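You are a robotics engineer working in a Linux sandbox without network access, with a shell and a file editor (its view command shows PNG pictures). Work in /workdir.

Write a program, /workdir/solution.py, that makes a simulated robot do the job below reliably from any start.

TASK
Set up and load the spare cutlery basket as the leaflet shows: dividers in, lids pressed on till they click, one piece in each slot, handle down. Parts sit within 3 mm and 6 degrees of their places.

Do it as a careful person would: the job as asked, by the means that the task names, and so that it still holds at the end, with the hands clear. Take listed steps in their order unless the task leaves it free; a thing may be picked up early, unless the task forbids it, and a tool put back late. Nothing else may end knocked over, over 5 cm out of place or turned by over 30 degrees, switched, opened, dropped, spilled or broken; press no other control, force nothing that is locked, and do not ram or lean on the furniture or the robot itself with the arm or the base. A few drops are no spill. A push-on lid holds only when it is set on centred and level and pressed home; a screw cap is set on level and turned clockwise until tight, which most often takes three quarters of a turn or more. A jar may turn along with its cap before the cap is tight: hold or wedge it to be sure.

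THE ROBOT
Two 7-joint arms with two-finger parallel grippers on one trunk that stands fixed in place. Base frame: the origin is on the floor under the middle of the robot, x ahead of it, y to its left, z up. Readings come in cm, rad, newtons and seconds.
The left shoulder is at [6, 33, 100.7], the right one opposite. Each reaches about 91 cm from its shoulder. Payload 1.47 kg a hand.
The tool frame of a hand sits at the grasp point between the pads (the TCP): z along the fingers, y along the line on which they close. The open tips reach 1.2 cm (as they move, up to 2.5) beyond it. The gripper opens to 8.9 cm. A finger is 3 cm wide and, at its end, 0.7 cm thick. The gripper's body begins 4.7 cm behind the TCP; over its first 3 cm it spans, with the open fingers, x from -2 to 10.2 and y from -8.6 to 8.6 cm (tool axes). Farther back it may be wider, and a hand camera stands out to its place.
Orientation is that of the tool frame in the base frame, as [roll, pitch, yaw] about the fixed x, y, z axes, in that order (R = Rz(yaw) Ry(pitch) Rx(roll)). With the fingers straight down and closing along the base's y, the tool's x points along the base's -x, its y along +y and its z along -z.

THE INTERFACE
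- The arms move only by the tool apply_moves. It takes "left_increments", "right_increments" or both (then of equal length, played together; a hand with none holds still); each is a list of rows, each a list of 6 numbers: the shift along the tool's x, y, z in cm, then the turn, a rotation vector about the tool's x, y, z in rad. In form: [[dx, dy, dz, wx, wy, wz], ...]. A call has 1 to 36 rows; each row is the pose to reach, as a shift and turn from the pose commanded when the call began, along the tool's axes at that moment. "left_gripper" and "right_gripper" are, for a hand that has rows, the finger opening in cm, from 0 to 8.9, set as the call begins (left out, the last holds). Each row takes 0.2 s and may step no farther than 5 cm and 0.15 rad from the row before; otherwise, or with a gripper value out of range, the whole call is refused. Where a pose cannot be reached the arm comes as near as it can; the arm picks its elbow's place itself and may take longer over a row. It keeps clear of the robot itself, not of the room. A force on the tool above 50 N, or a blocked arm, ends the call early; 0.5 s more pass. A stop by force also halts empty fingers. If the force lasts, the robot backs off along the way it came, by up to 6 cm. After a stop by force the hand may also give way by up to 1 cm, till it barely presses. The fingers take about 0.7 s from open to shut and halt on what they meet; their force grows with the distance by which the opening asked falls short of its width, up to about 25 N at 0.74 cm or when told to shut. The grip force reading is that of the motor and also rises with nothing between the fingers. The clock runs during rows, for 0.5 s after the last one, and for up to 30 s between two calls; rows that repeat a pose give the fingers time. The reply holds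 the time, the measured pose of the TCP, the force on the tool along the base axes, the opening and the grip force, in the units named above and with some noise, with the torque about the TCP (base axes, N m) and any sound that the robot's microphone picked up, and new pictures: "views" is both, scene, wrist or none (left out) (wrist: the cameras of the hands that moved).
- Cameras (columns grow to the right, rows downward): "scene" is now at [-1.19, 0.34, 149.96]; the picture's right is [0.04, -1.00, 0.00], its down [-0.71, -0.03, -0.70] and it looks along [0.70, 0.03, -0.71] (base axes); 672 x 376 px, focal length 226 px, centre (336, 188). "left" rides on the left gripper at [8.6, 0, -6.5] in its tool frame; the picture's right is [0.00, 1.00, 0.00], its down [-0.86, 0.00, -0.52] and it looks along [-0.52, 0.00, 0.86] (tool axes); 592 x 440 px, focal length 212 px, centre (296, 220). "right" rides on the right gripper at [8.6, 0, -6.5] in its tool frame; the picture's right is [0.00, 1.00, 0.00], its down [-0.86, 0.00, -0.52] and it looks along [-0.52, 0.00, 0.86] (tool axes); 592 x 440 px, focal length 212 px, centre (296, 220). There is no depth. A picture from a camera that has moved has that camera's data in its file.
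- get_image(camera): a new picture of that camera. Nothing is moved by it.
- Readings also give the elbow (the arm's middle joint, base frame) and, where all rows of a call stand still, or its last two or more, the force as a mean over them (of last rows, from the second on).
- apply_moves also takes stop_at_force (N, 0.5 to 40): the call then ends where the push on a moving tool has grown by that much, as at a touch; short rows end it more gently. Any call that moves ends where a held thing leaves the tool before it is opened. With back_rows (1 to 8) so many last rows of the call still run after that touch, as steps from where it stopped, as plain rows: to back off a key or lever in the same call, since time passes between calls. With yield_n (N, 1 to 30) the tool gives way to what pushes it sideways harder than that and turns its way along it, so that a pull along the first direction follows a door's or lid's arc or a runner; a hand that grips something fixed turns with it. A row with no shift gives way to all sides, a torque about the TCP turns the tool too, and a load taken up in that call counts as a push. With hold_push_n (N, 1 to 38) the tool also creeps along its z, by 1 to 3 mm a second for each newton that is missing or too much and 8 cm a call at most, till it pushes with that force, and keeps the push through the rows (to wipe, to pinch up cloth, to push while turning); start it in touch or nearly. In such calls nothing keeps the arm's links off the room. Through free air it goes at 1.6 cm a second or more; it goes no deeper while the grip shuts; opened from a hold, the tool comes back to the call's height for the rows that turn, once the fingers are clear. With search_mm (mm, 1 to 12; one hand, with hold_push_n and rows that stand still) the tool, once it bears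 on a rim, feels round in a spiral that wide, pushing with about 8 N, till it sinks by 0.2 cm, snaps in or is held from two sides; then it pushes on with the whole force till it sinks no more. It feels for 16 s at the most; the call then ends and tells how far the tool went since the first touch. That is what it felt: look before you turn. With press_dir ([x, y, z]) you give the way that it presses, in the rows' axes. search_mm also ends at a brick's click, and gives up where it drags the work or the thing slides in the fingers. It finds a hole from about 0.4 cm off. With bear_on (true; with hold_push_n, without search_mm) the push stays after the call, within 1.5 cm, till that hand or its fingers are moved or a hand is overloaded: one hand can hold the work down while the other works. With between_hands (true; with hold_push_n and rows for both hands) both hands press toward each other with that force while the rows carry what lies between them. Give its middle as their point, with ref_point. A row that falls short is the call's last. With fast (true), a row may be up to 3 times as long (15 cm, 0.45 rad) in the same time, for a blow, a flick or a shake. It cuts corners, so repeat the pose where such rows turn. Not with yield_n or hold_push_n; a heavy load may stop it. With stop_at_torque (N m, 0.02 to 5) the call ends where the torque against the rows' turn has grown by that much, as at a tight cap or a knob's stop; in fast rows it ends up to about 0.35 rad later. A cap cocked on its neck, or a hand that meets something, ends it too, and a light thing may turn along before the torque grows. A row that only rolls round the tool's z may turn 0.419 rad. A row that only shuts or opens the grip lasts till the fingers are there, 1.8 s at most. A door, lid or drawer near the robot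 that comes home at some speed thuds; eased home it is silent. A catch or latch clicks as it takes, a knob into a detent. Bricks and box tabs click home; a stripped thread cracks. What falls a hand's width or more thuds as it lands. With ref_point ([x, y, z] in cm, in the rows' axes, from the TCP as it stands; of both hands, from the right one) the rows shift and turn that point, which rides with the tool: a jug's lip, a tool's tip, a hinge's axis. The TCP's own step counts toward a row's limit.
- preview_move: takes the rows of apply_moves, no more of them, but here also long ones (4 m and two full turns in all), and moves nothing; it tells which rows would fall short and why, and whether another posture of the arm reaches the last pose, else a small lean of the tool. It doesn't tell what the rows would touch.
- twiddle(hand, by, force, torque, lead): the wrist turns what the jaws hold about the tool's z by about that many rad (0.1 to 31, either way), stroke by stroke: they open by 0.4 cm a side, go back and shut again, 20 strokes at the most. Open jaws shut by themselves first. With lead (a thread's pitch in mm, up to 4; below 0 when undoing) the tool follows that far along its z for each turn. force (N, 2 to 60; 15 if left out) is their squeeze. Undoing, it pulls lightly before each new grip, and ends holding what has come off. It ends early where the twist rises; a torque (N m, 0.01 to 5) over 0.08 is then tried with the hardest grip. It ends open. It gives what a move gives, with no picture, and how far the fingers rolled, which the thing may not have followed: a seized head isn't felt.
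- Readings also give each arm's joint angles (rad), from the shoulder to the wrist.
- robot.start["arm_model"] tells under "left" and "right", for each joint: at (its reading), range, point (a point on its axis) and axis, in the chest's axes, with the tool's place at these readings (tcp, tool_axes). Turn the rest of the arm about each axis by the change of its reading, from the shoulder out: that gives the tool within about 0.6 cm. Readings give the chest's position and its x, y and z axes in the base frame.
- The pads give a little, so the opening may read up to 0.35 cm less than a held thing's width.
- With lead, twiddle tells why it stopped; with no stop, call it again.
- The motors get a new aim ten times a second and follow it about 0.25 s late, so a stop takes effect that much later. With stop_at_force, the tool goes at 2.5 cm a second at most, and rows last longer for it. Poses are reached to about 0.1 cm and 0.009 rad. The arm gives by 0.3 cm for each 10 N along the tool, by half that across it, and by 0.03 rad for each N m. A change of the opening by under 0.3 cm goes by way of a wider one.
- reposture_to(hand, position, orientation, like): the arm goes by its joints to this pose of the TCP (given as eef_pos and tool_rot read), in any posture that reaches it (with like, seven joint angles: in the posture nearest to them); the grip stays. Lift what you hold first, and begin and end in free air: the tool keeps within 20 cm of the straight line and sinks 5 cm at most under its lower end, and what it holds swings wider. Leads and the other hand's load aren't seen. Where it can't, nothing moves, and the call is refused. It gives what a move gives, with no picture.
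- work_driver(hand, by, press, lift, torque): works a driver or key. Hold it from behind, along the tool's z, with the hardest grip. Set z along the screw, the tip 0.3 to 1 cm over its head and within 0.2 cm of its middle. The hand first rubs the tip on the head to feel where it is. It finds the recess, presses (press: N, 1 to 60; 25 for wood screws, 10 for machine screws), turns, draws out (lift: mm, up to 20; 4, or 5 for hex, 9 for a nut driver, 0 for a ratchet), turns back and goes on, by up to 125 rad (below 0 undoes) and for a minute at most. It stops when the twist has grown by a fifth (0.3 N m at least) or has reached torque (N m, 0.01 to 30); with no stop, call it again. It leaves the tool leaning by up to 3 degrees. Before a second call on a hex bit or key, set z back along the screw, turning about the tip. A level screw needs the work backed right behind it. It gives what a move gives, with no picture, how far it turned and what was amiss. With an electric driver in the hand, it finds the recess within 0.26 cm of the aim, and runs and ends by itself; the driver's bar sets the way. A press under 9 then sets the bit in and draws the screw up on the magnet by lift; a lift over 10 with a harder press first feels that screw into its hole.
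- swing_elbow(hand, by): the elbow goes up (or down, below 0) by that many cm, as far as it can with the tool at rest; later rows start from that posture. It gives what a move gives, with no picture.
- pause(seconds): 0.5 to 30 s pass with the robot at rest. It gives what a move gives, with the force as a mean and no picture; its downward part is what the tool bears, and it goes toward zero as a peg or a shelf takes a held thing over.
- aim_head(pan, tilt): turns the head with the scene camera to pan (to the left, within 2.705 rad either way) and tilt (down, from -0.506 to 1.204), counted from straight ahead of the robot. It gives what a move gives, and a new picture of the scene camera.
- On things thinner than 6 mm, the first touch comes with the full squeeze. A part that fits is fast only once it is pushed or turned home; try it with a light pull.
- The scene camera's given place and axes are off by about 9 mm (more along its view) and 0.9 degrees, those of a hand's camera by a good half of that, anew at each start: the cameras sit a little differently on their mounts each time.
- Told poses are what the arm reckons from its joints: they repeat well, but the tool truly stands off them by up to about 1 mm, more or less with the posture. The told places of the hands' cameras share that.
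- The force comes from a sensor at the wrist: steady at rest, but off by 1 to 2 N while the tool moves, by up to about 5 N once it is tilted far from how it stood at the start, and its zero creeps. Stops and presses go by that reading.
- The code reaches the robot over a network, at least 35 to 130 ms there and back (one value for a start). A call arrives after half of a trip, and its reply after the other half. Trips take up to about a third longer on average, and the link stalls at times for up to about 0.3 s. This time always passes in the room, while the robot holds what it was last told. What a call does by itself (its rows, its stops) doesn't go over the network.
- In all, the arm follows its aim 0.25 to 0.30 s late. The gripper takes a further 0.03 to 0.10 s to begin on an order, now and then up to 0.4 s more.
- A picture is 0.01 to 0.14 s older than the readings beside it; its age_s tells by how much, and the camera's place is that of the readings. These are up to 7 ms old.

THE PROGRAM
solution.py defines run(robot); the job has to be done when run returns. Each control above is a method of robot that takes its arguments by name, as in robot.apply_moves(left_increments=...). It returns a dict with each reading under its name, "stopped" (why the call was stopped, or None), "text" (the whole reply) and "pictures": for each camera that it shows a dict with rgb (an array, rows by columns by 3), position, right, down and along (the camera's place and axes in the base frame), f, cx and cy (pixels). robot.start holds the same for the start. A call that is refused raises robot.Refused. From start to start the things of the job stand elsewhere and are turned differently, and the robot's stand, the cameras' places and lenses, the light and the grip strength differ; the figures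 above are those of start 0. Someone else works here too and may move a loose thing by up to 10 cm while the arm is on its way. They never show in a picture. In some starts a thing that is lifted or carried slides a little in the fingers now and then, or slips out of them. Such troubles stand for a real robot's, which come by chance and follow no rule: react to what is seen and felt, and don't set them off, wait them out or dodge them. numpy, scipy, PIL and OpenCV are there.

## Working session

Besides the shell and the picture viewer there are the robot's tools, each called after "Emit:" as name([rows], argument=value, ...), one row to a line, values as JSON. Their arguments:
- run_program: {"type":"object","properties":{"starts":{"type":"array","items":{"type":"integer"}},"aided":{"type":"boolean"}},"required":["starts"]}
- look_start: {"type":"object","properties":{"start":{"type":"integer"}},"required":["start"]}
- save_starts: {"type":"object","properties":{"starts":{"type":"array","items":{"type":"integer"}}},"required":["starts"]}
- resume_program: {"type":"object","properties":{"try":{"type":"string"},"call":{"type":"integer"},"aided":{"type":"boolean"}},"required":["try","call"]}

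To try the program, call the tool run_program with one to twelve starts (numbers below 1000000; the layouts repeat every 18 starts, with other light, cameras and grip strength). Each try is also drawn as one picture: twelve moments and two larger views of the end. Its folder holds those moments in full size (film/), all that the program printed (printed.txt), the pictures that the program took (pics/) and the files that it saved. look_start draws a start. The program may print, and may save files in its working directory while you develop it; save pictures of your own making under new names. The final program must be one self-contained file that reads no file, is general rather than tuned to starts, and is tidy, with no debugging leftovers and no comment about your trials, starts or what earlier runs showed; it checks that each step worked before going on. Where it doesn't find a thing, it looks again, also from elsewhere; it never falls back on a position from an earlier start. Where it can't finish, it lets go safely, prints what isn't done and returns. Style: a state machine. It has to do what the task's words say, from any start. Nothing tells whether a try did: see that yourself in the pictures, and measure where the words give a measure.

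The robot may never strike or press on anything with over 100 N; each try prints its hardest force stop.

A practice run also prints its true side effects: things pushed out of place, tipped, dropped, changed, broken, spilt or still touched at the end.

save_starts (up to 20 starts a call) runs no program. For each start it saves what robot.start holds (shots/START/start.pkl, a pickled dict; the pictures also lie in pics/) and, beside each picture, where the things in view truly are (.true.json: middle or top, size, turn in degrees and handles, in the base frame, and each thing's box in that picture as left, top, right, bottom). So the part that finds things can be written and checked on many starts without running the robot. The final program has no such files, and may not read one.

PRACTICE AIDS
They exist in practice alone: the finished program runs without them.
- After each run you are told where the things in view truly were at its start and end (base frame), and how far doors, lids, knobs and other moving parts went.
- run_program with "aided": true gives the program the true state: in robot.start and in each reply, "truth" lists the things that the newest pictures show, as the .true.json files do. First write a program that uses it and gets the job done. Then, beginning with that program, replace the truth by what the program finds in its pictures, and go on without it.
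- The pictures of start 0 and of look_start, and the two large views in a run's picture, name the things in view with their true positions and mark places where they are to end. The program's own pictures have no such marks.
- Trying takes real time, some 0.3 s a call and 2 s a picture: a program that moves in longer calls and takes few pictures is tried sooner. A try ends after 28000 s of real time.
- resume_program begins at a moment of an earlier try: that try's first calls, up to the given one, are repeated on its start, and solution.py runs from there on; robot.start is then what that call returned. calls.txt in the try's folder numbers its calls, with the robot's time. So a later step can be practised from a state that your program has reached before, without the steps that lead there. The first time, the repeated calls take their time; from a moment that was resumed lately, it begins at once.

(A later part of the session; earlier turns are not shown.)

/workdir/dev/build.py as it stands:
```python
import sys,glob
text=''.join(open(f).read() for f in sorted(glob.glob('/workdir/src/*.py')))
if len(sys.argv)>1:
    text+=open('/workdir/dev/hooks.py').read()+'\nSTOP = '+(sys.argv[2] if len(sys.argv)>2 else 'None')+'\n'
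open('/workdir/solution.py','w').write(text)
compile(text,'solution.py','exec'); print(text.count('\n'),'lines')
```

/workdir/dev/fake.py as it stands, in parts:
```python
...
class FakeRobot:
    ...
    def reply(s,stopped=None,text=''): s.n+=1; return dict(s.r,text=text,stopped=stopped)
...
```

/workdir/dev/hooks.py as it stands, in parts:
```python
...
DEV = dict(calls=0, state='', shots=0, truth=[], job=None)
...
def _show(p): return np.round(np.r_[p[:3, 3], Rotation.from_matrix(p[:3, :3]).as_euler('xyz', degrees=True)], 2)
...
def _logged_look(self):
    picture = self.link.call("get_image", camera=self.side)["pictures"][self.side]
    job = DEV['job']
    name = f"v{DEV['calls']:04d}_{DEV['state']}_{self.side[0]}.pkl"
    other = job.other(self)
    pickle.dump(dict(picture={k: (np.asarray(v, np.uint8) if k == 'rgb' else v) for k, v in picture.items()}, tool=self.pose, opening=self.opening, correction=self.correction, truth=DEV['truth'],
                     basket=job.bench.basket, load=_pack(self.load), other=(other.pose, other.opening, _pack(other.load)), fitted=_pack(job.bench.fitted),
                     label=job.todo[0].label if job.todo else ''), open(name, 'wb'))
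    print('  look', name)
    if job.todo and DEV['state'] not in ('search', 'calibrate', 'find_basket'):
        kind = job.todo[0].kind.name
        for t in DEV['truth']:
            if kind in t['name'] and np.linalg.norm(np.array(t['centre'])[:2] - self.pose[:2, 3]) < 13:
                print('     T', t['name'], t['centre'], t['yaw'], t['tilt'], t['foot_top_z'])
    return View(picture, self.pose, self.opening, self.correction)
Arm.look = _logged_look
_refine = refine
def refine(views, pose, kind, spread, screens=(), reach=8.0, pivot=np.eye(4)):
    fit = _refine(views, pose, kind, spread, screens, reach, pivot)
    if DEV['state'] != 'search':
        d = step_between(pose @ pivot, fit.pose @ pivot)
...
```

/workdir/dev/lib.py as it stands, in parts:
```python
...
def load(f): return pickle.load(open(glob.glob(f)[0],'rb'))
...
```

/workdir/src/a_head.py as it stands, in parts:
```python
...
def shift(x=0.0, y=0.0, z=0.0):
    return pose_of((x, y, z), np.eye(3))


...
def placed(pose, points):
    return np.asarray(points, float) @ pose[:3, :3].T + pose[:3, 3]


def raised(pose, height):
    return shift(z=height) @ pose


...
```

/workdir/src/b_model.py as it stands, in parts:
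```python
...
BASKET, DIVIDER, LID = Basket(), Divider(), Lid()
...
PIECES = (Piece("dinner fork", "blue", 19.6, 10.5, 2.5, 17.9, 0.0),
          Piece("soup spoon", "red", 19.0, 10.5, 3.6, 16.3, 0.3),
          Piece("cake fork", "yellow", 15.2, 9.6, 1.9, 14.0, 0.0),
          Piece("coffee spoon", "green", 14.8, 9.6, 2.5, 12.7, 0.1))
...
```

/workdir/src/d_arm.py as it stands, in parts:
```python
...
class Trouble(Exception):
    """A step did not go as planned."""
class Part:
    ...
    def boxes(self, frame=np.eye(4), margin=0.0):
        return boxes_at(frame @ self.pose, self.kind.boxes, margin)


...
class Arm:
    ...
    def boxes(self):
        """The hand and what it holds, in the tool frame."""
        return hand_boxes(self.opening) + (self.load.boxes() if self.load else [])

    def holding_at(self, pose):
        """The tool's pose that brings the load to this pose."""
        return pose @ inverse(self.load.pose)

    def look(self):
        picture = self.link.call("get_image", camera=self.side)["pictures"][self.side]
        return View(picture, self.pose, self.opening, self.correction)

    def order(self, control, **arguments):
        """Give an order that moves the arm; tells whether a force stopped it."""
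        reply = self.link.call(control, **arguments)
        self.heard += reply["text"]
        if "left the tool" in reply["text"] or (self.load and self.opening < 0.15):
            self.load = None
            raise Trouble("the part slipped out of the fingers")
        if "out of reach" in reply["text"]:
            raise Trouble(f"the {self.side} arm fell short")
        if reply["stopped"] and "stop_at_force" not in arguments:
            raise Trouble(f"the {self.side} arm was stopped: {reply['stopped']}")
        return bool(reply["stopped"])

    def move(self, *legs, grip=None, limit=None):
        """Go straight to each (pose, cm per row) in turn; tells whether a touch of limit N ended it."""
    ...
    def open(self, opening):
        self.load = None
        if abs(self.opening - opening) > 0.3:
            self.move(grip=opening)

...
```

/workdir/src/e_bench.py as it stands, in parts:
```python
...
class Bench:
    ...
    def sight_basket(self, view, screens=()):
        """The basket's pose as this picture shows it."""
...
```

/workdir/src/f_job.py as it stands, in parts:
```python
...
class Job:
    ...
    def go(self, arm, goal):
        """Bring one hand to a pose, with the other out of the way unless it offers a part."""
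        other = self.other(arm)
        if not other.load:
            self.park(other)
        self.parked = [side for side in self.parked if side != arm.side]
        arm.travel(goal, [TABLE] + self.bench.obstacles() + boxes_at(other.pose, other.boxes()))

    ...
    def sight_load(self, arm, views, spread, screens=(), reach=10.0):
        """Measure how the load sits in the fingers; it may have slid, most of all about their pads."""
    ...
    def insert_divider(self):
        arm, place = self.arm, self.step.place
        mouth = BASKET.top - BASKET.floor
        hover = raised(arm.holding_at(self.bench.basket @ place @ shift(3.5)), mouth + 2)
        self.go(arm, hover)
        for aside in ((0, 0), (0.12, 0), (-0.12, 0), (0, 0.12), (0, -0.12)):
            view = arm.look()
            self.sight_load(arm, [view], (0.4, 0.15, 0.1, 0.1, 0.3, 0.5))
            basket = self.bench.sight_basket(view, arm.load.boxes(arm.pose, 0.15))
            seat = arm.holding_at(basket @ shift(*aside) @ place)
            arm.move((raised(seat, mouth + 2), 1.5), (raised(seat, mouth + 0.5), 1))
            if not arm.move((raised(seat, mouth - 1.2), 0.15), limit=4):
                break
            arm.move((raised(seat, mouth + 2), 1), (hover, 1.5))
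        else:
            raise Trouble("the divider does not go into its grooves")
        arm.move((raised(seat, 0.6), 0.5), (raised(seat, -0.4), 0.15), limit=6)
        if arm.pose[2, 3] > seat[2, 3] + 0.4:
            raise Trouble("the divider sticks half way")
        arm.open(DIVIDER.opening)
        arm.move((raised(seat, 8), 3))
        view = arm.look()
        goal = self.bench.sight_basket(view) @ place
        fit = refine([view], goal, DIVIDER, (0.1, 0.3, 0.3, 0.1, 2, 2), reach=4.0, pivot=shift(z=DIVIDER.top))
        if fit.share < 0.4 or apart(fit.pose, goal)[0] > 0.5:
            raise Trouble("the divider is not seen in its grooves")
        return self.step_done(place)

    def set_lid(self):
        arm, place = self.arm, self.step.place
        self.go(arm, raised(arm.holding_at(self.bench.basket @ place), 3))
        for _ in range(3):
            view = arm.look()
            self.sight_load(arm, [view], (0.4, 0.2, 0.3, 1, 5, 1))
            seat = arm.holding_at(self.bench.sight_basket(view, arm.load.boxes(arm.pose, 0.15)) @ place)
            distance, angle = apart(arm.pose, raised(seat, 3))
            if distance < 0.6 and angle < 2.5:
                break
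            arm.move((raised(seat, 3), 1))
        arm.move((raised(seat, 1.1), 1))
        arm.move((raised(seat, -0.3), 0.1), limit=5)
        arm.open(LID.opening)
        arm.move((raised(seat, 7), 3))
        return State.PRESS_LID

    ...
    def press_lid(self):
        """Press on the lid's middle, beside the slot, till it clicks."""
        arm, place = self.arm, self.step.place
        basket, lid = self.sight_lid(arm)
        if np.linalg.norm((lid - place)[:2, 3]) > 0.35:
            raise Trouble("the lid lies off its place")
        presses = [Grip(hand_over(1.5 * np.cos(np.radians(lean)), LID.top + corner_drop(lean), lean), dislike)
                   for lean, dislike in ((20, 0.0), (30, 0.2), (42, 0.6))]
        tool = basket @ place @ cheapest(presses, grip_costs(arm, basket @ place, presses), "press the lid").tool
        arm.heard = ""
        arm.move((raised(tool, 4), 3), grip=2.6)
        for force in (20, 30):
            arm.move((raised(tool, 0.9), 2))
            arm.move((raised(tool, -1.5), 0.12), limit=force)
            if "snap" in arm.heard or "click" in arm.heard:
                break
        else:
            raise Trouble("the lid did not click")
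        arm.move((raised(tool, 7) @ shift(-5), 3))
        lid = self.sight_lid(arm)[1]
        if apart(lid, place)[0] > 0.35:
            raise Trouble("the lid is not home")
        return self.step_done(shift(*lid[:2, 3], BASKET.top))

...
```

View /workdir/tmp/a.png

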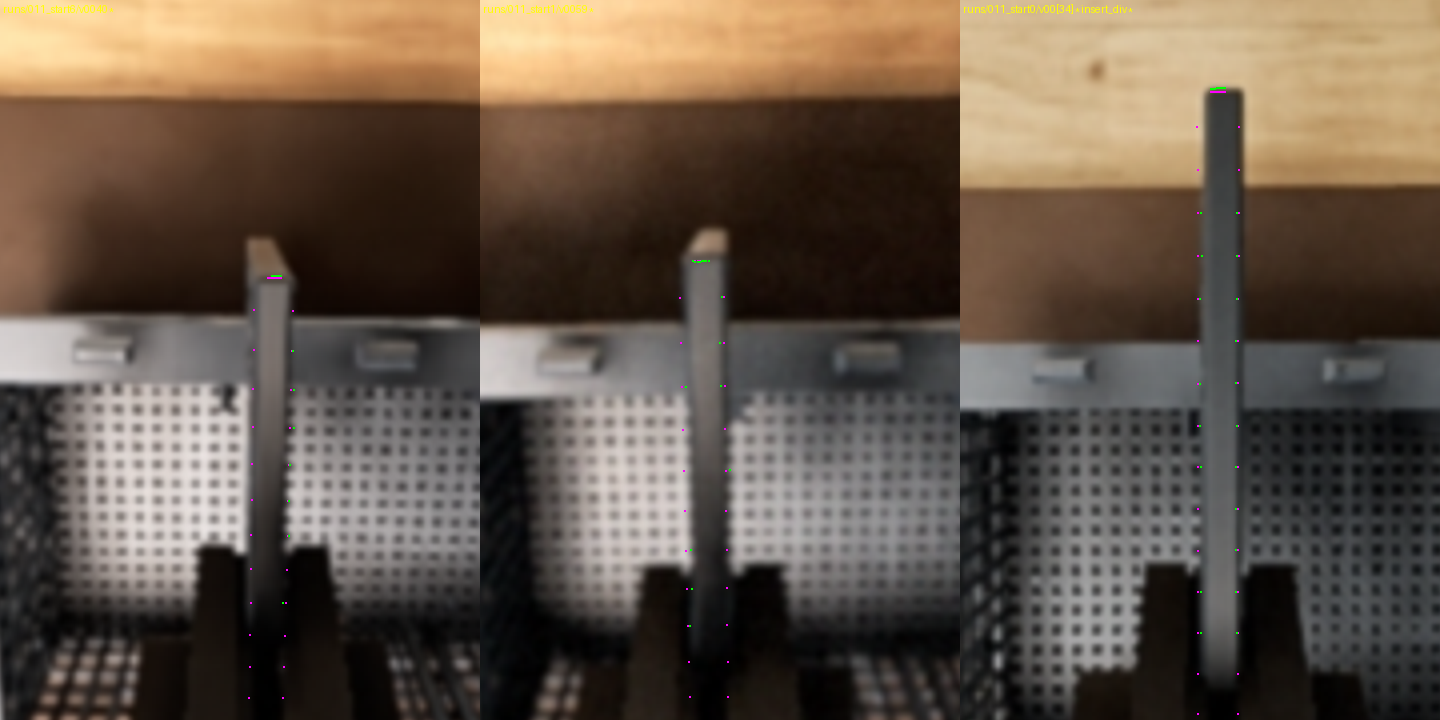

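View /workdir/runs/011_start8/film.png

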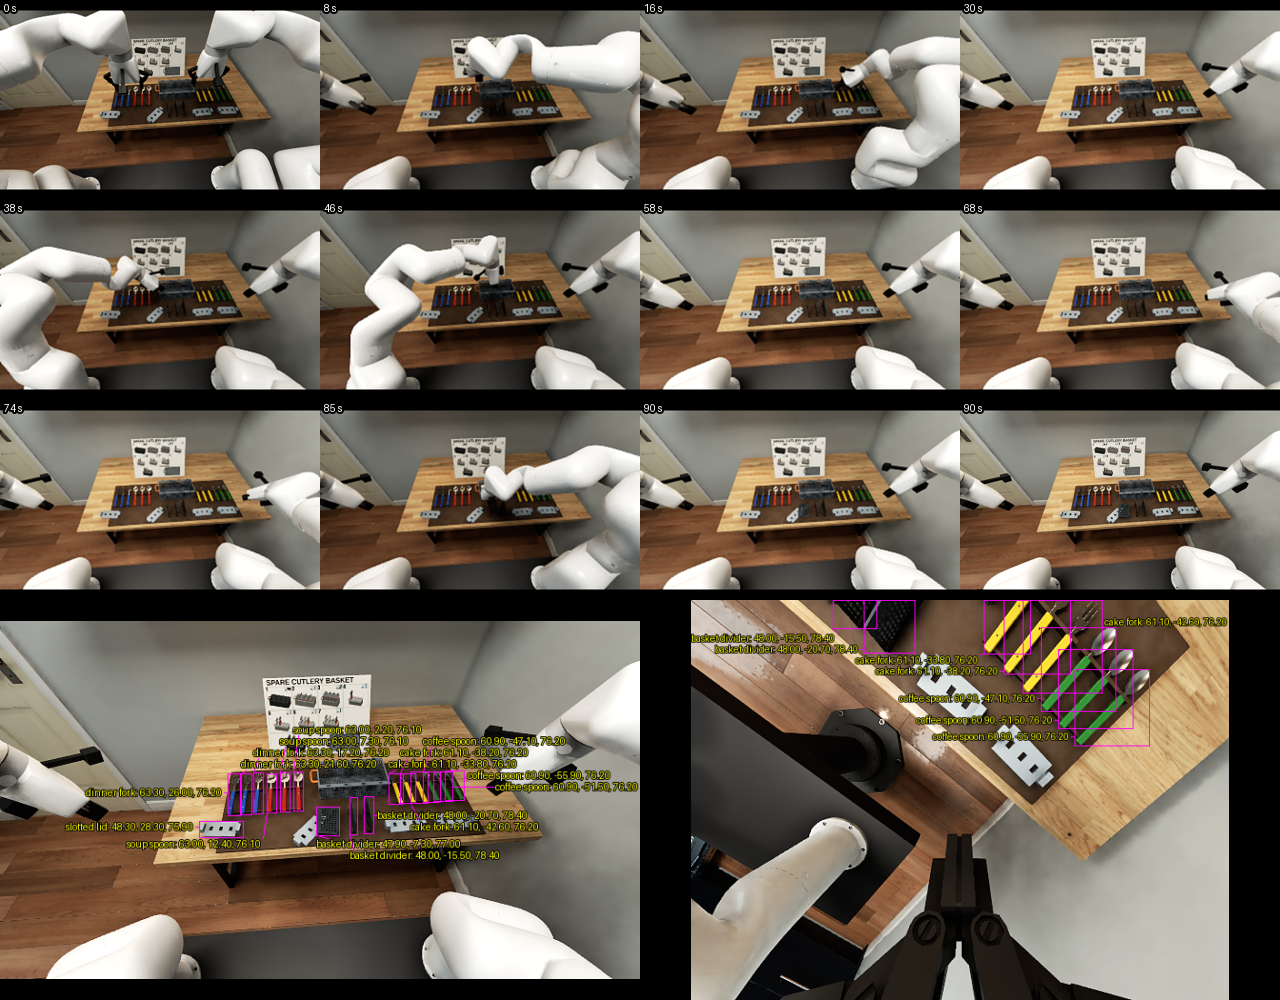

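```bash
cd /workdir && python3 - <<'EOF'
p='src/f_job.py'; s=open(p).read()
old=s[s.index("        hover = raised(arm.holding_at(self.bench.basket @ place @ shift(3.5))"):s.index("""        else:
            raise Trouble("the divider does not go into""")]
new='''        before = raised(arm.holding_at(self.bench.basket @ place @ shift(-13)), mouth + 2)
        self.go(arm, before)
        for aside in ((0, 0), (0.12, 0), (-0.12, 0), (0, 0.12), (0, -0.12)):
            self.sight_load(arm, [arm.look()], (0.4, 0.15, 0.1, 0.1, 0.3, 0.5))
            arm.move((raised(arm.holding_at(self.bench.basket @ place), mouth + 2), 3))
            basket = self.bench.sight_basket(arm.look(), arm.load.boxes(arm.pose, 0.15))
            seat = arm.holding_at(basket @ shift(*aside) @ place)
            arm.move((raised(seat, mouth + 0.5), 1))
            if not arm.move((raised(seat, mouth - 1.2), 0.15), limit=4):
                break
            arm.move((raised(seat, mouth + 2), 1), (before, 3))
'''
s=s.replace(old,new)
s=s.replace("""        arm.heard = ""
        arm.move((raised(tool, 4), 3), grip=2.6)
        for force in (20, 30):
            arm.move((raised(tool, 0.9), 2))
            arm.move((raised(tool, -1.5), 0.12), limit=force)
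            if "snap" in arm.heard or "click" in arm.heard:
""","""        arm.move((raised(tool, 4), 3), grip=2.6)
        for force in (20, 30):
            arm.move((raised(tool, 0.9), 2))
            arm.move((raised(tool, -1.5), 0.12), limit=force)
            if "snap" in arm.heard or "click" in arm.heard:
""")
s=s.replace("""        arm.move((raised(seat, 1.1), 1))
""","""        arm.heard = ""
        arm.move((raised(seat, 1.1), 1))
""")
open(p,'w').write(s)
p='src/d_arm.py'; s=open(p).read()
s=s.replace("""        if "left the tool" in reply["text"] or (self.load and self.opening < 0.15):
            self.load = None
            raise Trouble("the part slipped out of the fingers")
""","""        if self.load and ("left the tool" in reply["text"] or self.opening < 0.15):
            self.load = None
            raise Trouble("the part slipped out of the fingers")
        if "left the tool" in reply["text"]:
            raise Trouble("the move ended early")
""")
open(p,'w').write(s)
p='dev/hooks.py'; s=open(p).read()
s=s.replace("""                print('     T', t['name'], t['centre'], t['yaw'], t['tilt'], t['foot_top_z'])
""","""                print('     T', t['name'], t['centre'], t['yaw'], t['tilt'], t['foot_top_z'])
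        for arm in job.arms:
            if arm.load:
                k = arm.load.kind; mid = placed(arm.pose @ arm.load.pose, (k.length / 2, 0, 0) if k in PIECES else (0, 0, 3.65 if k is DIVIDER else 1.1))
                near = [t for t in DEV['truth'] if k.name in t['name'] and np.linalg.norm(t['centre'] - mid) < 3]
                for t in near: print('     HELD', k.name, 'truth - model', np.array(t['centre']) - mid, 'truth', t['yaw'], t['tilt'], 'model', _show(arm.pose @ arm.load.pose)[3:])
""")
open(p,'w').write(s)
EOF
grep -n "snap" runs/011_start0/printed.txt | cut -c1-120;  python3 dev/build.py dev "lambda job,name: name=='choose' and len(job.todo)<=7"
```

```text
179:  92 t188 l app 22 [78.61, 1.62, 86.28] F [-7.4, 3.3, 15.7] w 2.69 q [0.7, 0.9, -0.3, 1.3, -0.4, 0.3, 0.8] heard: sn
219:  114 t225 r app 22 [79.42, -4.33, 86.44] F [-5.1, -2.2, 14.9] w 2.64 q [0.5, 0.9, -0.1, 1.1, -0.2, 0.6, 0.6] heard:
247:  130 t253 r app 1 [71.92, -10.21, 86.52] F [-0.7, -0.8, 0.4] w 4.4 q [0.4, 0.7, -0.1, 1.5, -0.2, 0.6, 0.5] heard: s
1447 lines
```

Emit:
run_program(starts=[6,0,1,12], aided=true)

```text
start 6: the program ran to its end; ended at 323 s after 179 calls; force stops 0; side effects: cb dinner fork0 is still touched; picture: runs/012_start6/film.png
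truly, at the start (base frame, cm): basket divider middle [43.0, -0.3, 78.4], turned -90.0 degrees; basket divider middle [43.0, -5.5, 78.4], turned -90.0 degrees; basket divider middle [43.0, -10.7, 78.4], turned -90.0 degrees; dinner fork middle [58.3, 36.0, 76.2], turned -90.0 degrees; dinner fork middle [58.3, 31.6, 76.2], turned -90.0 degrees; dinner fork middle [58.3, 27.2, 76.2], turned -90.0 degrees; soup spoon middle [58.0, 22.4, 76.1], turned -90.0 degrees; soup spoon middle [58.0, 17.3, 76.1], turned -90.0 degrees; soup spoon middle [58.0, 12.2, 76.1], turned -90.0 degrees; cake fork middle [56.1, -23.8, 76.2], turned -90.0 degrees; cake fork middle [56.1, -28.2, 76.2], turned -90.0 degrees; cake fork middle [56.1, -32.6, 76.2], turned -90.0 degrees; coffee spoon middle [55.9, -37.1, 76.2], turned -90.0 degrees; coffee spoon middle [55.9, -41.5, 76.2], turned -90.0 degrees; coffee spoon middle [55.9, -45.9, 76.2], turned -90.0 degrees; slotted lid middle [42.8, 36.3, 75.9], turned 12.0 degrees
truly, at the end (base frame, cm): basket divider middle [59.4, -1.2, 78.8], turned -90.0 degrees; basket divider middle [59.4, -7.2, 78.8], turned -90.0 degrees; basket divider middle [59.4, -13.2, 78.8], turned -91.0 degrees; dinner fork middle [42.9, -18.5, 81.7], turned -180.0 degrees; dinner fork middle [58.3, 31.6, 76.2], turned -90.0 degrees; dinner fork middle [58.3, 27.2, 76.2], turned -90.0 degrees; soup spoon middle [58.0, 22.4, 76.1], turned -90.0 degrees; soup spoon middle [58.0, 17.3, 76.1], turned -90.0 degrees; soup spoon middle [58.0, 12.2, 76.1], turned -90.0 degrees; cake fork middle [56.1, -23.8, 76.2], turned -90.0 degrees; cake fork middle [56.1, -28.2, 76.2], turned -90.0 degrees; cake fork middle [56.1, -32.6, 76.2], turned -90.0 degrees; coffee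 spoon middle [55.9, -37.1, 76.2], turned -90.0 degrees; coffee spoon middle [55.9, -41.5, 76.2], turned -90.0 degrees; coffee spoon middle [55.9, -45.9, 76.2], turned -90.0 degrees; slotted lid middle [59.3, -4.2, 83.7], turned -90.0 degrees
 76.2] -90.0 90 [75.8, 76.7]
     T dinner fork [58.3, 31.6, 76.2] -90.0 90 [75.8, 76.7]
     T dinner fork [58.3, 27.2, 76.2] -90.0 90 [75.8, 76.7]
     fit dinner fork share 0.79 moved [-0.04 -0.02  0.09] [-0.04 -0.17  0.27] at [49.2  35.86 76.31] [  -0.04   -0.17 -179.73]
     fit dinner fork share 0.55 moved [ 0.79  0.24 -0.33] [ 0.24 -0.8   1.1 ] at [49.34 30.87 75.93] [   0.23   -0.8  -176.98]
     fit dinner fork share 0.80 moved [-0.1   0.08 -0.22] [ 0.12 -0.47 -0.21] at [49.29 26.96 76.01] [  0.12  -0.47 179.81]
  168 t303 l app 3 [51.19, 35.9, 81.2] F [0.2, -1.6, -0.8] w 2.59 q [-0.4, 0.2, 0.5, 2.6, 1.2, -0.1, -1.1]
  169 t305 l app 9 [51.11, 35.83, 78.26] F [0.3, -1.8, -0.7] w 2.59 q [-0.8, 0.4, 0.9, 2.6, 1.1, -0.3, -1.1]
  170 t306 l app 1 [51.11, 35.82, 78.26] F [0.3, -2.1, -0.8] w 1.41 q [-0.8, 0.4, 0.9, 2.6, 1.1, -0.3, -1.1]
  171 t308 l app 6 [51.2, 35.94, 84.25] F [-0.2, -1.1, -1.4] w 1.41 q [0.0, 0.0, -0.0, 2.7, 0.4, -0.0, -0.4]
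== hand_over dinner fork 1 (call 171, cpu 38, real 414)
  172 t311 l app 5 [45.19, 35.9, 94.23] F [0.3, -1.7, -1.3] w 1.41 q [-0.1, -0.5, -0.0, 2.8, 0.1, 0.4, -0.1]
  173 t314 l rep  [40.05, -11.05, 93.74] F [-1.5, -0.5, 0.1] w 1.41 q [0.6, 0.1, 0.2, 2.1, 0.5, 0.6, -1.1]
  174 t317 l app 6 [42.88, -11.27, 83.75] F [-1.4, -0.5, 0.0] w 1.41 q [0.6, 0.4, 0.2, 2.1, 0.7, 0.4, -1.4]
  175 t318 r app 1 [34.95, -44.28, 105.32] F [0.2, -0.2, 0.4] w 3.74 q [-0.4, -0.7, -0.1, 2.4, 0.2, 1.3, -1.2]
  176 t320 r rep  [43.06, -31.68, 85.62] F [0.7, -0.6, 1.1] w 3.74 q [-0.6, 0.2, 0.2, 2.4, 0.9, 1.3, -2.6]
  look v0177_hand_over_r.pkl
     HELD dinner fork truth - model [ 0.02  0.01 -0.12] truth -180.0 90 model [  0.08  -0.3  -89.97]
  look v0178_hand_over_l.pkl
     T dinner fork [42.9, -18.5, 81.7] -180.0 90 [81.3, 82.2]
     HELD dinner fork truth - model [ 0.02  0.01 -0.12] truth -180.0 90 model [  0.08  -0.3  -89.97]
     fit dinner fork share 0.00 moved [0. 0. 0.] [0. 0. 0.] at [ 42.88 -18.51  81.82] [  0.08  -0.3  -89.97]
dinner fork 1: the dinner fork does not sit in the fingers as it should
== recover dinner fork 1 (call 178, cpu 40, real 433)
== finish dinner fork 1 (call 178, cpu 40, real 433)
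  179 t323 r rep  [34.93, -44.23, 105.36] F [0.1, -0.1, 0.5] w 3.74 q [-0.4, -0.7, -0.1, 2.4, 0.2, 1.3, -1.2]
Not done: dinner fork 1, dinner fork 2, dinner fork 3, soup spoon 1, soup spoon 2, soup spoon 3, cake fork 1, cake fork 2, cake fork 3, coffee spoon 1, coffee spoon 2, coffee spoon 3
real 436.22043633461 cpu 40.706877682

start 0: the program ran to its end; ended at 360 s after 206 calls; force stops 0; side effects: cb dinner fork0 is still touched; picture: runs/012_start0/film.png
truly, at the start (base frame, cm): basket divider middle [63.0, -0.3, 78.4], turned -90.0 degrees; basket divider middle [63.0, -5.5, 78.4], turned -90.0 degrees; basket divider middle [63.0, -10.7, 78.4], turned -90.0 degrees; dinner fork middle [78.3, 36.0, 76.2], turned -90.0 degrees; dinner fork middle [78.3, 31.6, 76.2], turned -90.0 degrees; dinner fork middle [78.3, 27.2, 76.2], turned -90.0 degrees; soup spoon middle [78.0, 22.4, 76.1], turned -90.0 degrees; soup spoon middle [78.0, 17.3, 76.1], turned -90.0 degrees; soup spoon middle [78.0, 12.2, 76.1], turned -90.0 degrees; cake fork middle [76.1, -23.8, 76.2], turned -90.0 degrees; cake fork middle [76.1, -28.2, 76.2], turned -90.0 degrees; cake fork middle [76.1, -32.6, 76.2], turned -90.0 degrees; coffee spoon middle [75.9, -37.1, 76.2], turned -90.0 degrees; coffee spoon middle [75.9, -41.5, 76.2], turned -90.0 degrees; coffee spoon middle [75.9, -45.9, 76.2], turned -90.0 degrees; slotted lid middle [60.2, 40.5, 75.7], turned -130.0 degrees
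truly, at the end (base frame, cm): basket divider middle [79.4, -1.2, 78.8], turned -90.0 degrees; basket divider middle [79.3, -7.3, 78.8], turned -90.0 degrees; basket divider middle [79.4, -13.2, 78.8], turned -90.0 degrees; dinner fork middle [82.5, 1.8, 95.6], turned -90.0 degrees; dinner fork middle [78.3, 31.6, 76.2], turned -90.0 degrees; dinner fork middle [78.3, 27.2, 76.2], turned -90.0 degrees; soup spoon middle [78.0, 22.4, 76.1], turned -90.0 degrees; soup spoon middle [78.0, 17.3, 76.1], turned -90.0 degrees; soup spoon middle [78.0, 12.2, 76.1], turned -90.0 degrees; cake fork middle [76.1, -23.8, 76.2], turned -90.0 degrees; cake fork middle [76.1, -28.2, 76.2], turned -90.0 degrees; cake fork middle [76.1, -32.6, 76.2], turned -90.0 degrees; coffee spoon middle [75.9, -37.1, 76.2], turned -90.0 degrees; coffee spoon middle [75.9, -41.5, 76.2], turned -90.0 degrees; coffee spoon middle [75.9, -45.9, 76.2], turned -90.0 degrees; slotted lid middle [79.3, 1.7, 83.7], turned 90.0 degrees
app 4 [81.83, 1.84, 104.07] F [-0.1, -0.9, -0.2] w 2.48 q [0.5, 0.9, -0.0, 1.0, -0.7, 0.6, -2.2]
  look v0199_insert_piece_r.pkl
     T dinner fork [83.0, 1.8, 95.5] -90.0 2 [85.7, 105.3]
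     HELD dinner fork truth - model [ 0.24 -0.03 -0.06] truth -90.0 2 model [-177.92  -89.65  177.15]
     fit dinner fork share 0.93 moved [ 0. -0. -0.] [0.06 0.22 0.02] at [82.74  1.83 95.56] [-167.2   -89.87  166.49]
     fit assembly share 0.65 moved [-0.18 -0.05 -0.09] [0.08 0.04 0.74] at [79.29 -7.24 74.71] [0.08 0.04 0.33]
     fit lid share 0.00 moved [0. 0. 0.] [0. 0. 0.] at [79.26  1.78 82.61] [0.   0.   0.33]
  200 t351 r app 3 [81.84, 1.75, 102.31] F [-0.1, -0.8, -0.1] w 2.48 q [0.5, 0.9, -0.0, 1.0, -0.7, 0.6, -2.2]
  201 t353 r app 15 [81.85, 1.75, 101.86] F [0.2, -0.9, 0.5] w 2.48 q [0.5, 0.9, -0.0, 1.0, -0.8, 0.5, -2.1] stopped in row 8 (right hand): the force on the tool changed by as much as was asked; the commanded pose now lies on the row's line, as far along as the tool got
  202 t355 r app 4 [81.86, 1.82, 104.1] F [-0.1, -1.0, -0.5] w 2.48 q [0.5, 0.9, 0.0, 1.0, -0.7, 0.6, -2.2]
  look v0203_insert_piece_r.pkl
     T dinner fork [82.9, 1.8, 95.5] -90.0 3 [85.7, 105.3]
     HELD dinner fork truth - model [ 0.15 -0.02 -0.09] truth -90.0 3 model [-116.15  -89.97  116.26]
     fit dinner fork share 0.87 moved [-0.03 -0.01 -0.01] [ 0.12  0.23 -0.01] at [82.73  1.81 95.57] [ -4.57 -89.78   4.8 ]
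     fit assembly share 0.81 moved [-0.02  0.01  0.01] [-0.01 -0.01 -0.5 ] at [79.28 -7.24 74.81] [-0.01 -0.01 -0.17]
     fit lid share 0.00 moved [0. 0. 0.] [0. 0. 0.] at [79.32  1.79 82.71] [ 0.    0.   -0.17]
  204 t356 r app 3 [81.38, 1.74, 102.42] F [0.0, -0.9, -0.6] w 2.48 q [0.5, 0.8, -0.0, 1.0, -0.8, 0.6, -2.1]
  205 t359 r app 15 [81.39, 1.76, 101.9] F [0.3, -0.7, 0.9] w 2.48 q [0.5, 0.8, -0.0, 1.0, -0.8, 0.5, -2.1] stopped in row 9 (right hand): the force on the tool changed by as much as was asked; the commanded pose now lies on the row's line, as far along as the tool got
  206 t360 r app 4 [81.4, 1.84, 104.15] F [0.0, -1.0, 0.0] w 2.48 q [0.5, 0.8, -0.0, 1.0, -0.8, 0.6, -2.2]
dinner fork 1: the handle does not go into its slot
== recover dinner fork 1 (call 206, cpu 41, real 490)
== finish dinner fork 1 (call 206, cpu 41, real 490)
Not done: dinner fork 1, dinner fork 2, dinner fork 3, soup spoon 1, soup spoon 2, soup spoon 3, cake fork 1, cake fork 2, cake fork 3, coffee spoon 1, coffee spoon 2, coffee spoon 3
real 489.88105845451355 cpu 40.522260925

start 1: the program ran to its end; ended at 672 s after 382 calls; force stops 0; side effects: none; picture: runs/012_start1/film.png
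truly, at the start (base frame, cm): basket divider middle [53.0, 4.7, 78.4], turned -90.0 degrees; basket divider middle [53.0, -0.5, 78.4], turned -90.0 degrees; basket divider middle [53.0, -5.7, 78.4], turned -90.0 degrees; dinner fork middle [68.3, 41.0, 76.2], turned -90.0 degrees; dinner fork middle [68.3, 36.6, 76.2], turned -90.0 degrees; dinner fork middle [68.3, 32.2, 76.2], turned -90.0 degrees; soup spoon middle [68.0, 27.4, 76.1], turned -90.0 degrees; soup spoon middle [68.0, 22.3, 76.1], turned -90.0 degrees; soup spoon middle [68.0, 17.2, 76.1], turned -90.0 degrees; cake fork middle [66.1, -18.8, 76.2], turned -90.0 degrees; cake fork middle [66.1, -23.2, 76.2], turned -90.0 degrees; cake fork middle [66.1, -27.6, 76.2], turned -90.0 degrees; coffee spoon middle [65.9, -32.1, 76.2], turned -90.0 degrees; coffee spoon middle [65.9, -36.5, 76.2], turned -90.0 degrees; coffee spoon middle [65.9, -40.9, 76.2], turned -90.0 degrees; slotted lid middle [50.5, 35.0, 75.9], turned 3.0 degrees
truly, at the end (base frame, cm): basket divider middle [69.6, 3.8, 78.8], turned -91.0 degrees; basket divider middle [69.6, -2.2, 78.8], turned -90.0 degrees; basket divider middle [69.5, -8.2, 78.8], turned -90.0 degrees; dinner fork middle [72.9, 6.7, 85.0], turned -90.0 degrees; dinner fork middle [69.5, 6.8, 85.0], turned -90.0 degrees; dinner fork middle [66.2, 6.8, 85.0], turned -91.0 degrees; soup spoon middle [72.9, 0.8, 84.7], turned -90.0 degrees; soup spoon middle [69.6, 0.8, 84.7], turned -90.0 degrees; soup spoon middle [68.0, 17.2, 76.1], turned -90.0 degrees; cake fork middle [66.1, -18.8, 76.2], turned -90.0 degrees; cake fork middle [66.1, -23.2, 76.2], turned -90.0 degrees; cake fork middle [66.1, -27.6, 76.2], turned -90.0 degrees; coffee spoon middle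 [65.9, -32.1, 76.2], turned -90.0 degrees; coffee spoon middle [65.9, -36.5, 76.2], turned -90.0 degrees; coffee spoon middle [65.9, -40.9, 76.2], turned -90.0 degrees; slotted lid middle [69.5, 6.8, 83.7], turned -90.0 degrees
-90.0 2 [75.2, 94.2]
     T soup spoon [69.9, 0.8, 95.8] -91.0 3 [86.2, 105.3]
     HELD soup spoon truth - model [ 0.29 -0.08  0.42] truth -91.0 3 model [ -8.64 -89.64   8.03]
     fit soup spoon share 0.88 moved [ 0.01  0.04 -0.03] [ 0.06  0.02 -0.02] at [69.65  0.92 95.39] [ -5.74 -89.62   5.19]
     fit assembly share 0.75 moved [0.04 0.   0.  ] [0.03 0.07 0.05] at [69.49 -2.12 74.8 ] [ 0.03  0.07 -0.39]
     fit lid share 0.84 moved [-0.11 -0.01  0.01] [ 0.   -0.01  0.12] at [69.39  0.87 82.71] [ 0.   -0.01 -0.28]
  373 t657 r app 3 [68.57, 0.81, 101.56] F [0.4, -0.5, -0.3] w 3.56 q [0.6, 0.5, 0.0, 1.5, -0.5, 0.7, -2.3]
  374 t660 r app 15 [68.55, 0.85, 100.55] F [0.4, -0.5, 0.5] w 3.56 q [0.6, 0.5, -0.0, 1.5, -0.5, 0.7, -2.3] stopped in row 13 (right hand): the force on the tool changed by as much as was asked; the commanded pose now lies on the row's line, as far along as the tool got
  375 t661 r app 4 [68.47, 0.83, 103.4] F [0.2, -0.4, -0.6] w 3.56 q [0.6, 0.5, 0.0, 1.5, -0.5, 0.8, -2.3]
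  look v0376_insert_piece_r.pkl
     T soup spoon [72.9, 0.8, 84.7] -90.0 2 [75.2, 94.2]
     T soup spoon [69.4, 0.7, 95.8] -91.0 3 [86.3, 105.3]
     HELD soup spoon truth - model [ 0.23 -0.15  0.33] truth -91.0 3 model [-10.73 -89.79  10.35]
     fit soup spoon share 0.79 moved [ 0.12  0.01 -0.06] [-0.03  0.44  0.03] at [69.18  0.86 95.59] [ -6.45 -89.35   6.04]
     fit assembly share 0.77 moved [-0.04  0.01  0.01] [0.03 0.03 0.02] at [69.46 -2.11 74.81] [ 0.03  0.03 -0.37]
     fit lid share 0.91 moved [ 0.04 -0.    0.03] [ 0.   -0.01  0.11] at [69.51  0.88 82.73] [ 0.   -0.01 -0.26]
  377 t663 r app 4 [68.96, 0.79, 101.36] F [0.4, -0.2, -0.4] w 3.56 q [0.6, 0.5, 0.0, 1.5, -0.5, 0.7, -2.3]
  378 t666 r app 14 [69.0, 0.87, 99.8] F [0.4, -0.5, -0.3] w 3.56 q [0.6, 0.5, -0.0, 1.5, -0.5, 0.7, -2.2]
  379 t670 r app 13 [68.91, 0.93, 94.03] F [0.1, -0.2, -0.5] w 3.56 q [0.6, 0.5, -0.0, 1.6, -0.6, 0.5, -2.2]
  380 t671 r app 1 [68.92, 0.9, 94.06] F [0.2, -0.3, -0.1] w 4.6 q [0.6, 0.5, -0.0, 1.6, -0.6, 0.5, -2.2]
  381 t672 r app 5 [65.5, 0.83, 100.93] F [0.3, -0.4, -0.1] w 4.6 q [0.6, 0.4, 0.0, 1.6, -0.6, 0.7, -2.2]
  look v0382_insert_piece_r.pkl
     T soup spoon [72.9, 0.8, 84.7] -90.0 2 [75.2, 94.2]
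     T soup spoon [69.6, 0.8, 84.7] -90.0 2 [75.2, 94.2]
     fit assembly share 0.76 moved [-0.06  0.01 -0.01] [-0.01 -0.    0.16] at [69.41 -2.11 74.79] [-0.01 -0.   -0.21]
== choose soup spoon 3 (call 382, cpu 73, real 896)
real 895.5740866661072 cpu 72.883973998

start 12: the program ran to its end; ended at 345 s after 182 calls; force stops 0; side effects: cb dinner fork0 is still touched; picture: runs/012_start12/film.png
truly, at the start (base frame, cm): basket divider middle [48.0, 4.7, 78.4], turned -90.0 degrees; basket divider middle [48.0, -0.5, 78.4], turned -90.0 degrees; basket divider middle [48.0, -5.7, 78.4], turned -90.0 degrees; dinner fork middle [63.3, 41.0, 76.2], turned -90.0 degrees; dinner fork middle [63.3, 36.6, 76.2], turned -90.0 degrees; dinner fork middle [63.3, 32.2, 76.2], turned -90.0 degrees; soup spoon middle [63.0, 27.4, 76.1], turned -90.0 degrees; soup spoon middle [63.0, 22.3, 76.1], turned -90.0 degrees; soup spoon middle [63.0, 17.2, 76.1], turned -90.0 degrees; cake fork middle [61.1, -18.8, 76.2], turned -90.0 degrees; cake fork middle [61.1, -23.2, 76.2], turned -90.0 degrees; cake fork middle [61.1, -27.6, 76.2], turned -90.0 degrees; coffee spoon middle [60.9, -32.1, 76.2], turned -90.0 degrees; coffee spoon middle [60.9, -36.5, 76.2], turned -90.0 degrees; coffee spoon middle [60.9, -40.9, 76.2], turned -90.0 degrees; slotted lid middle [44.0, 44.8, 75.8], turned 46.0 degrees
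truly, at the end (base frame, cm): basket divider middle [63.9, 3.7, 78.8], turned -91.0 degrees; basket divider middle [63.9, -2.3, 78.8], turned -90.0 degrees; basket divider middle [64.1, -8.3, 78.8], turned -90.0 degrees; dinner fork middle [48.0, -13.2, 82.0], turned 180.0 degrees; dinner fork middle [63.3, 36.6, 76.2], turned -90.0 degrees; dinner fork middle [63.3, 32.2, 76.2], turned -90.0 degrees; soup spoon middle [63.0, 27.4, 76.1], turned -90.0 degrees; soup spoon middle [63.0, 22.3, 76.1], turned -90.0 degrees; soup spoon middle [63.0, 17.2, 76.1], turned -90.0 degrees; cake fork middle [61.1, -18.8, 76.2], turned -90.0 degrees; cake fork middle [61.1, -23.2, 76.2], turned -90.0 degrees; cake fork middle [61.1, -27.6, 76.2], turned -90.0 degrees; coffee spoon middle [60.9, -32.1, 76.2], turned -90.0 degrees; coffee spoon middle [60.9, -36.5, 76.2], turned -90.0 degrees; coffee spoon middle [60.9, -40.9, 76.2], turned -90.0 degrees; slotted lid middle [64.0, 0.7, 83.7], turned -90.0 degrees
 dinner fork [63.3, 41.0, 76.2] -90.0 90 [75.8, 76.7]
     T dinner fork [63.3, 36.6, 76.2] -90.0 90 [75.8, 76.7]
     T dinner fork [63.3, 32.2, 76.2] -90.0 90 [75.8, 76.7]
     fit dinner fork share 0.83 moved [-0.09 -0.01 -0.17] [ 0.   -0.7   0.17] at [54.24 41.22 76.09] [  0.    -0.7  179.98]
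     fit dinner fork share 0.70 moved [-0.07 -0.04 -0.09] [ 0.21  0.12 -0.45] at [54.22 32.44 76.1 ] [  0.21   0.12 179.45]
     fit dinner fork share 0.67 moved [ 0.22 -0.06 -0.34] [ 0.26 -0.61 -1.96] at [54.27 36.99 75.9 ] [  0.27  -0.61 178.2 ]
  171 t325 l app 4 [56.23, 41.18, 80.99] F [-0.4, 0.2, 0.0] w 2.6 q [-0.4, 0.3, 0.3, 2.4, 0.7, -0.1, -0.8]
  172 t328 l app 9 [56.21, 41.3, 78.01] F [-0.1, 0.2, -0.3] w 2.6 q [-0.5, 0.4, 0.5, 2.4, 0.7, -0.2, -0.8]
  173 t329 l app 1 [56.2, 41.29, 78.0] F [-0.5, 0.0, 0.0] w 1.4 q [-0.5, 0.4, 0.5, 2.4, 0.7, -0.2, -0.8]
  174 t331 l app 6 [56.1, 41.29, 84.01] F [-0.7, 0.4, -0.4] w 1.4 q [-0.2, 0.2, 0.1, 2.5, 0.6, 0.1, -0.7]
== hand_over dinner fork 1 (call 174, cpu 38, real 427)
  175 t335 l app 5 [50.14, 41.2, 94.0] F [-0.5, 0.1, -0.5] w 1.4 q [-0.2, -0.3, -0.0, 2.6, 0.3, 0.4, -0.4]
  176 t337 l rep  [44.99, -6.15, 93.66] F [-0.6, 0.3, -0.6] w 1.4 q [0.5, 0.1, 0.1, 2.1, 0.6, 0.7, -1.3]
  177 t338 l app 6 [47.98, -5.99, 83.72] F [-0.5, 0.1, -0.3] w 1.4 q [0.5, 0.4, 0.2, 2.1, 0.7, 0.5, -1.5]
  178 t340 r app 1 [34.92, -44.27, 105.31] F [0.0, 0.5, 0.8] w 3.67 q [-0.3, -0.7, -0.2, 2.4, 0.2, 1.3, -1.2]
  179 t342 r rep  [48.09, -26.7, 85.51] F [0.2, 0.8, 1.2] w 3.67 q [-0.3, 0.3, 0.0, 2.3, 1.0, 1.2, -2.5]
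  look v0180_hand_over_r.pkl
     HELD dinner fork truth - model [-0.04 -0.06  0.17] truth 180.0 90 model [ -0.08   0.1  -89.77]
  look v0181_hand_over_l.pkl
     T dinner fork [48.0, -13.2, 82.0] 180.0 90 [81.4, 82.5]
     HELD dinner fork truth - model [-0.04 -0.06  0.17] truth 180.0 90 model [ -0.08   0.1  -89.77]
     fit dinner fork share 0.00 moved [0. 0. 0.] [0. 0. 0.] at [ 48.04 -13.14  81.83] [ -0.08   0.1  -89.77]
dinner fork 1: the dinner fork does not sit in the fingers as it should
== recover dinner fork 1 (call 181, cpu 40, real 443)
== finish dinner fork 1 (call 181, cpu 40, real 443)
  182 t345 r rep  [34.87, -44.28, 105.31] F [0.1, 0.8, 0.8] w 3.67 q [-0.4, -0.7, -0.1, 2.4, 0.2, 1.3, -1.2]
Not done: dinner fork 1, dinner fork 2, dinner fork 3, soup spoon 1, soup spoon 2, soup spoon 3, cake fork 1, cake fork 2, cake fork 3, coffee spoon 1, coffee spoon 2, coffee spoon 3
real 446.35008239746094 cpu 40.611826999
```

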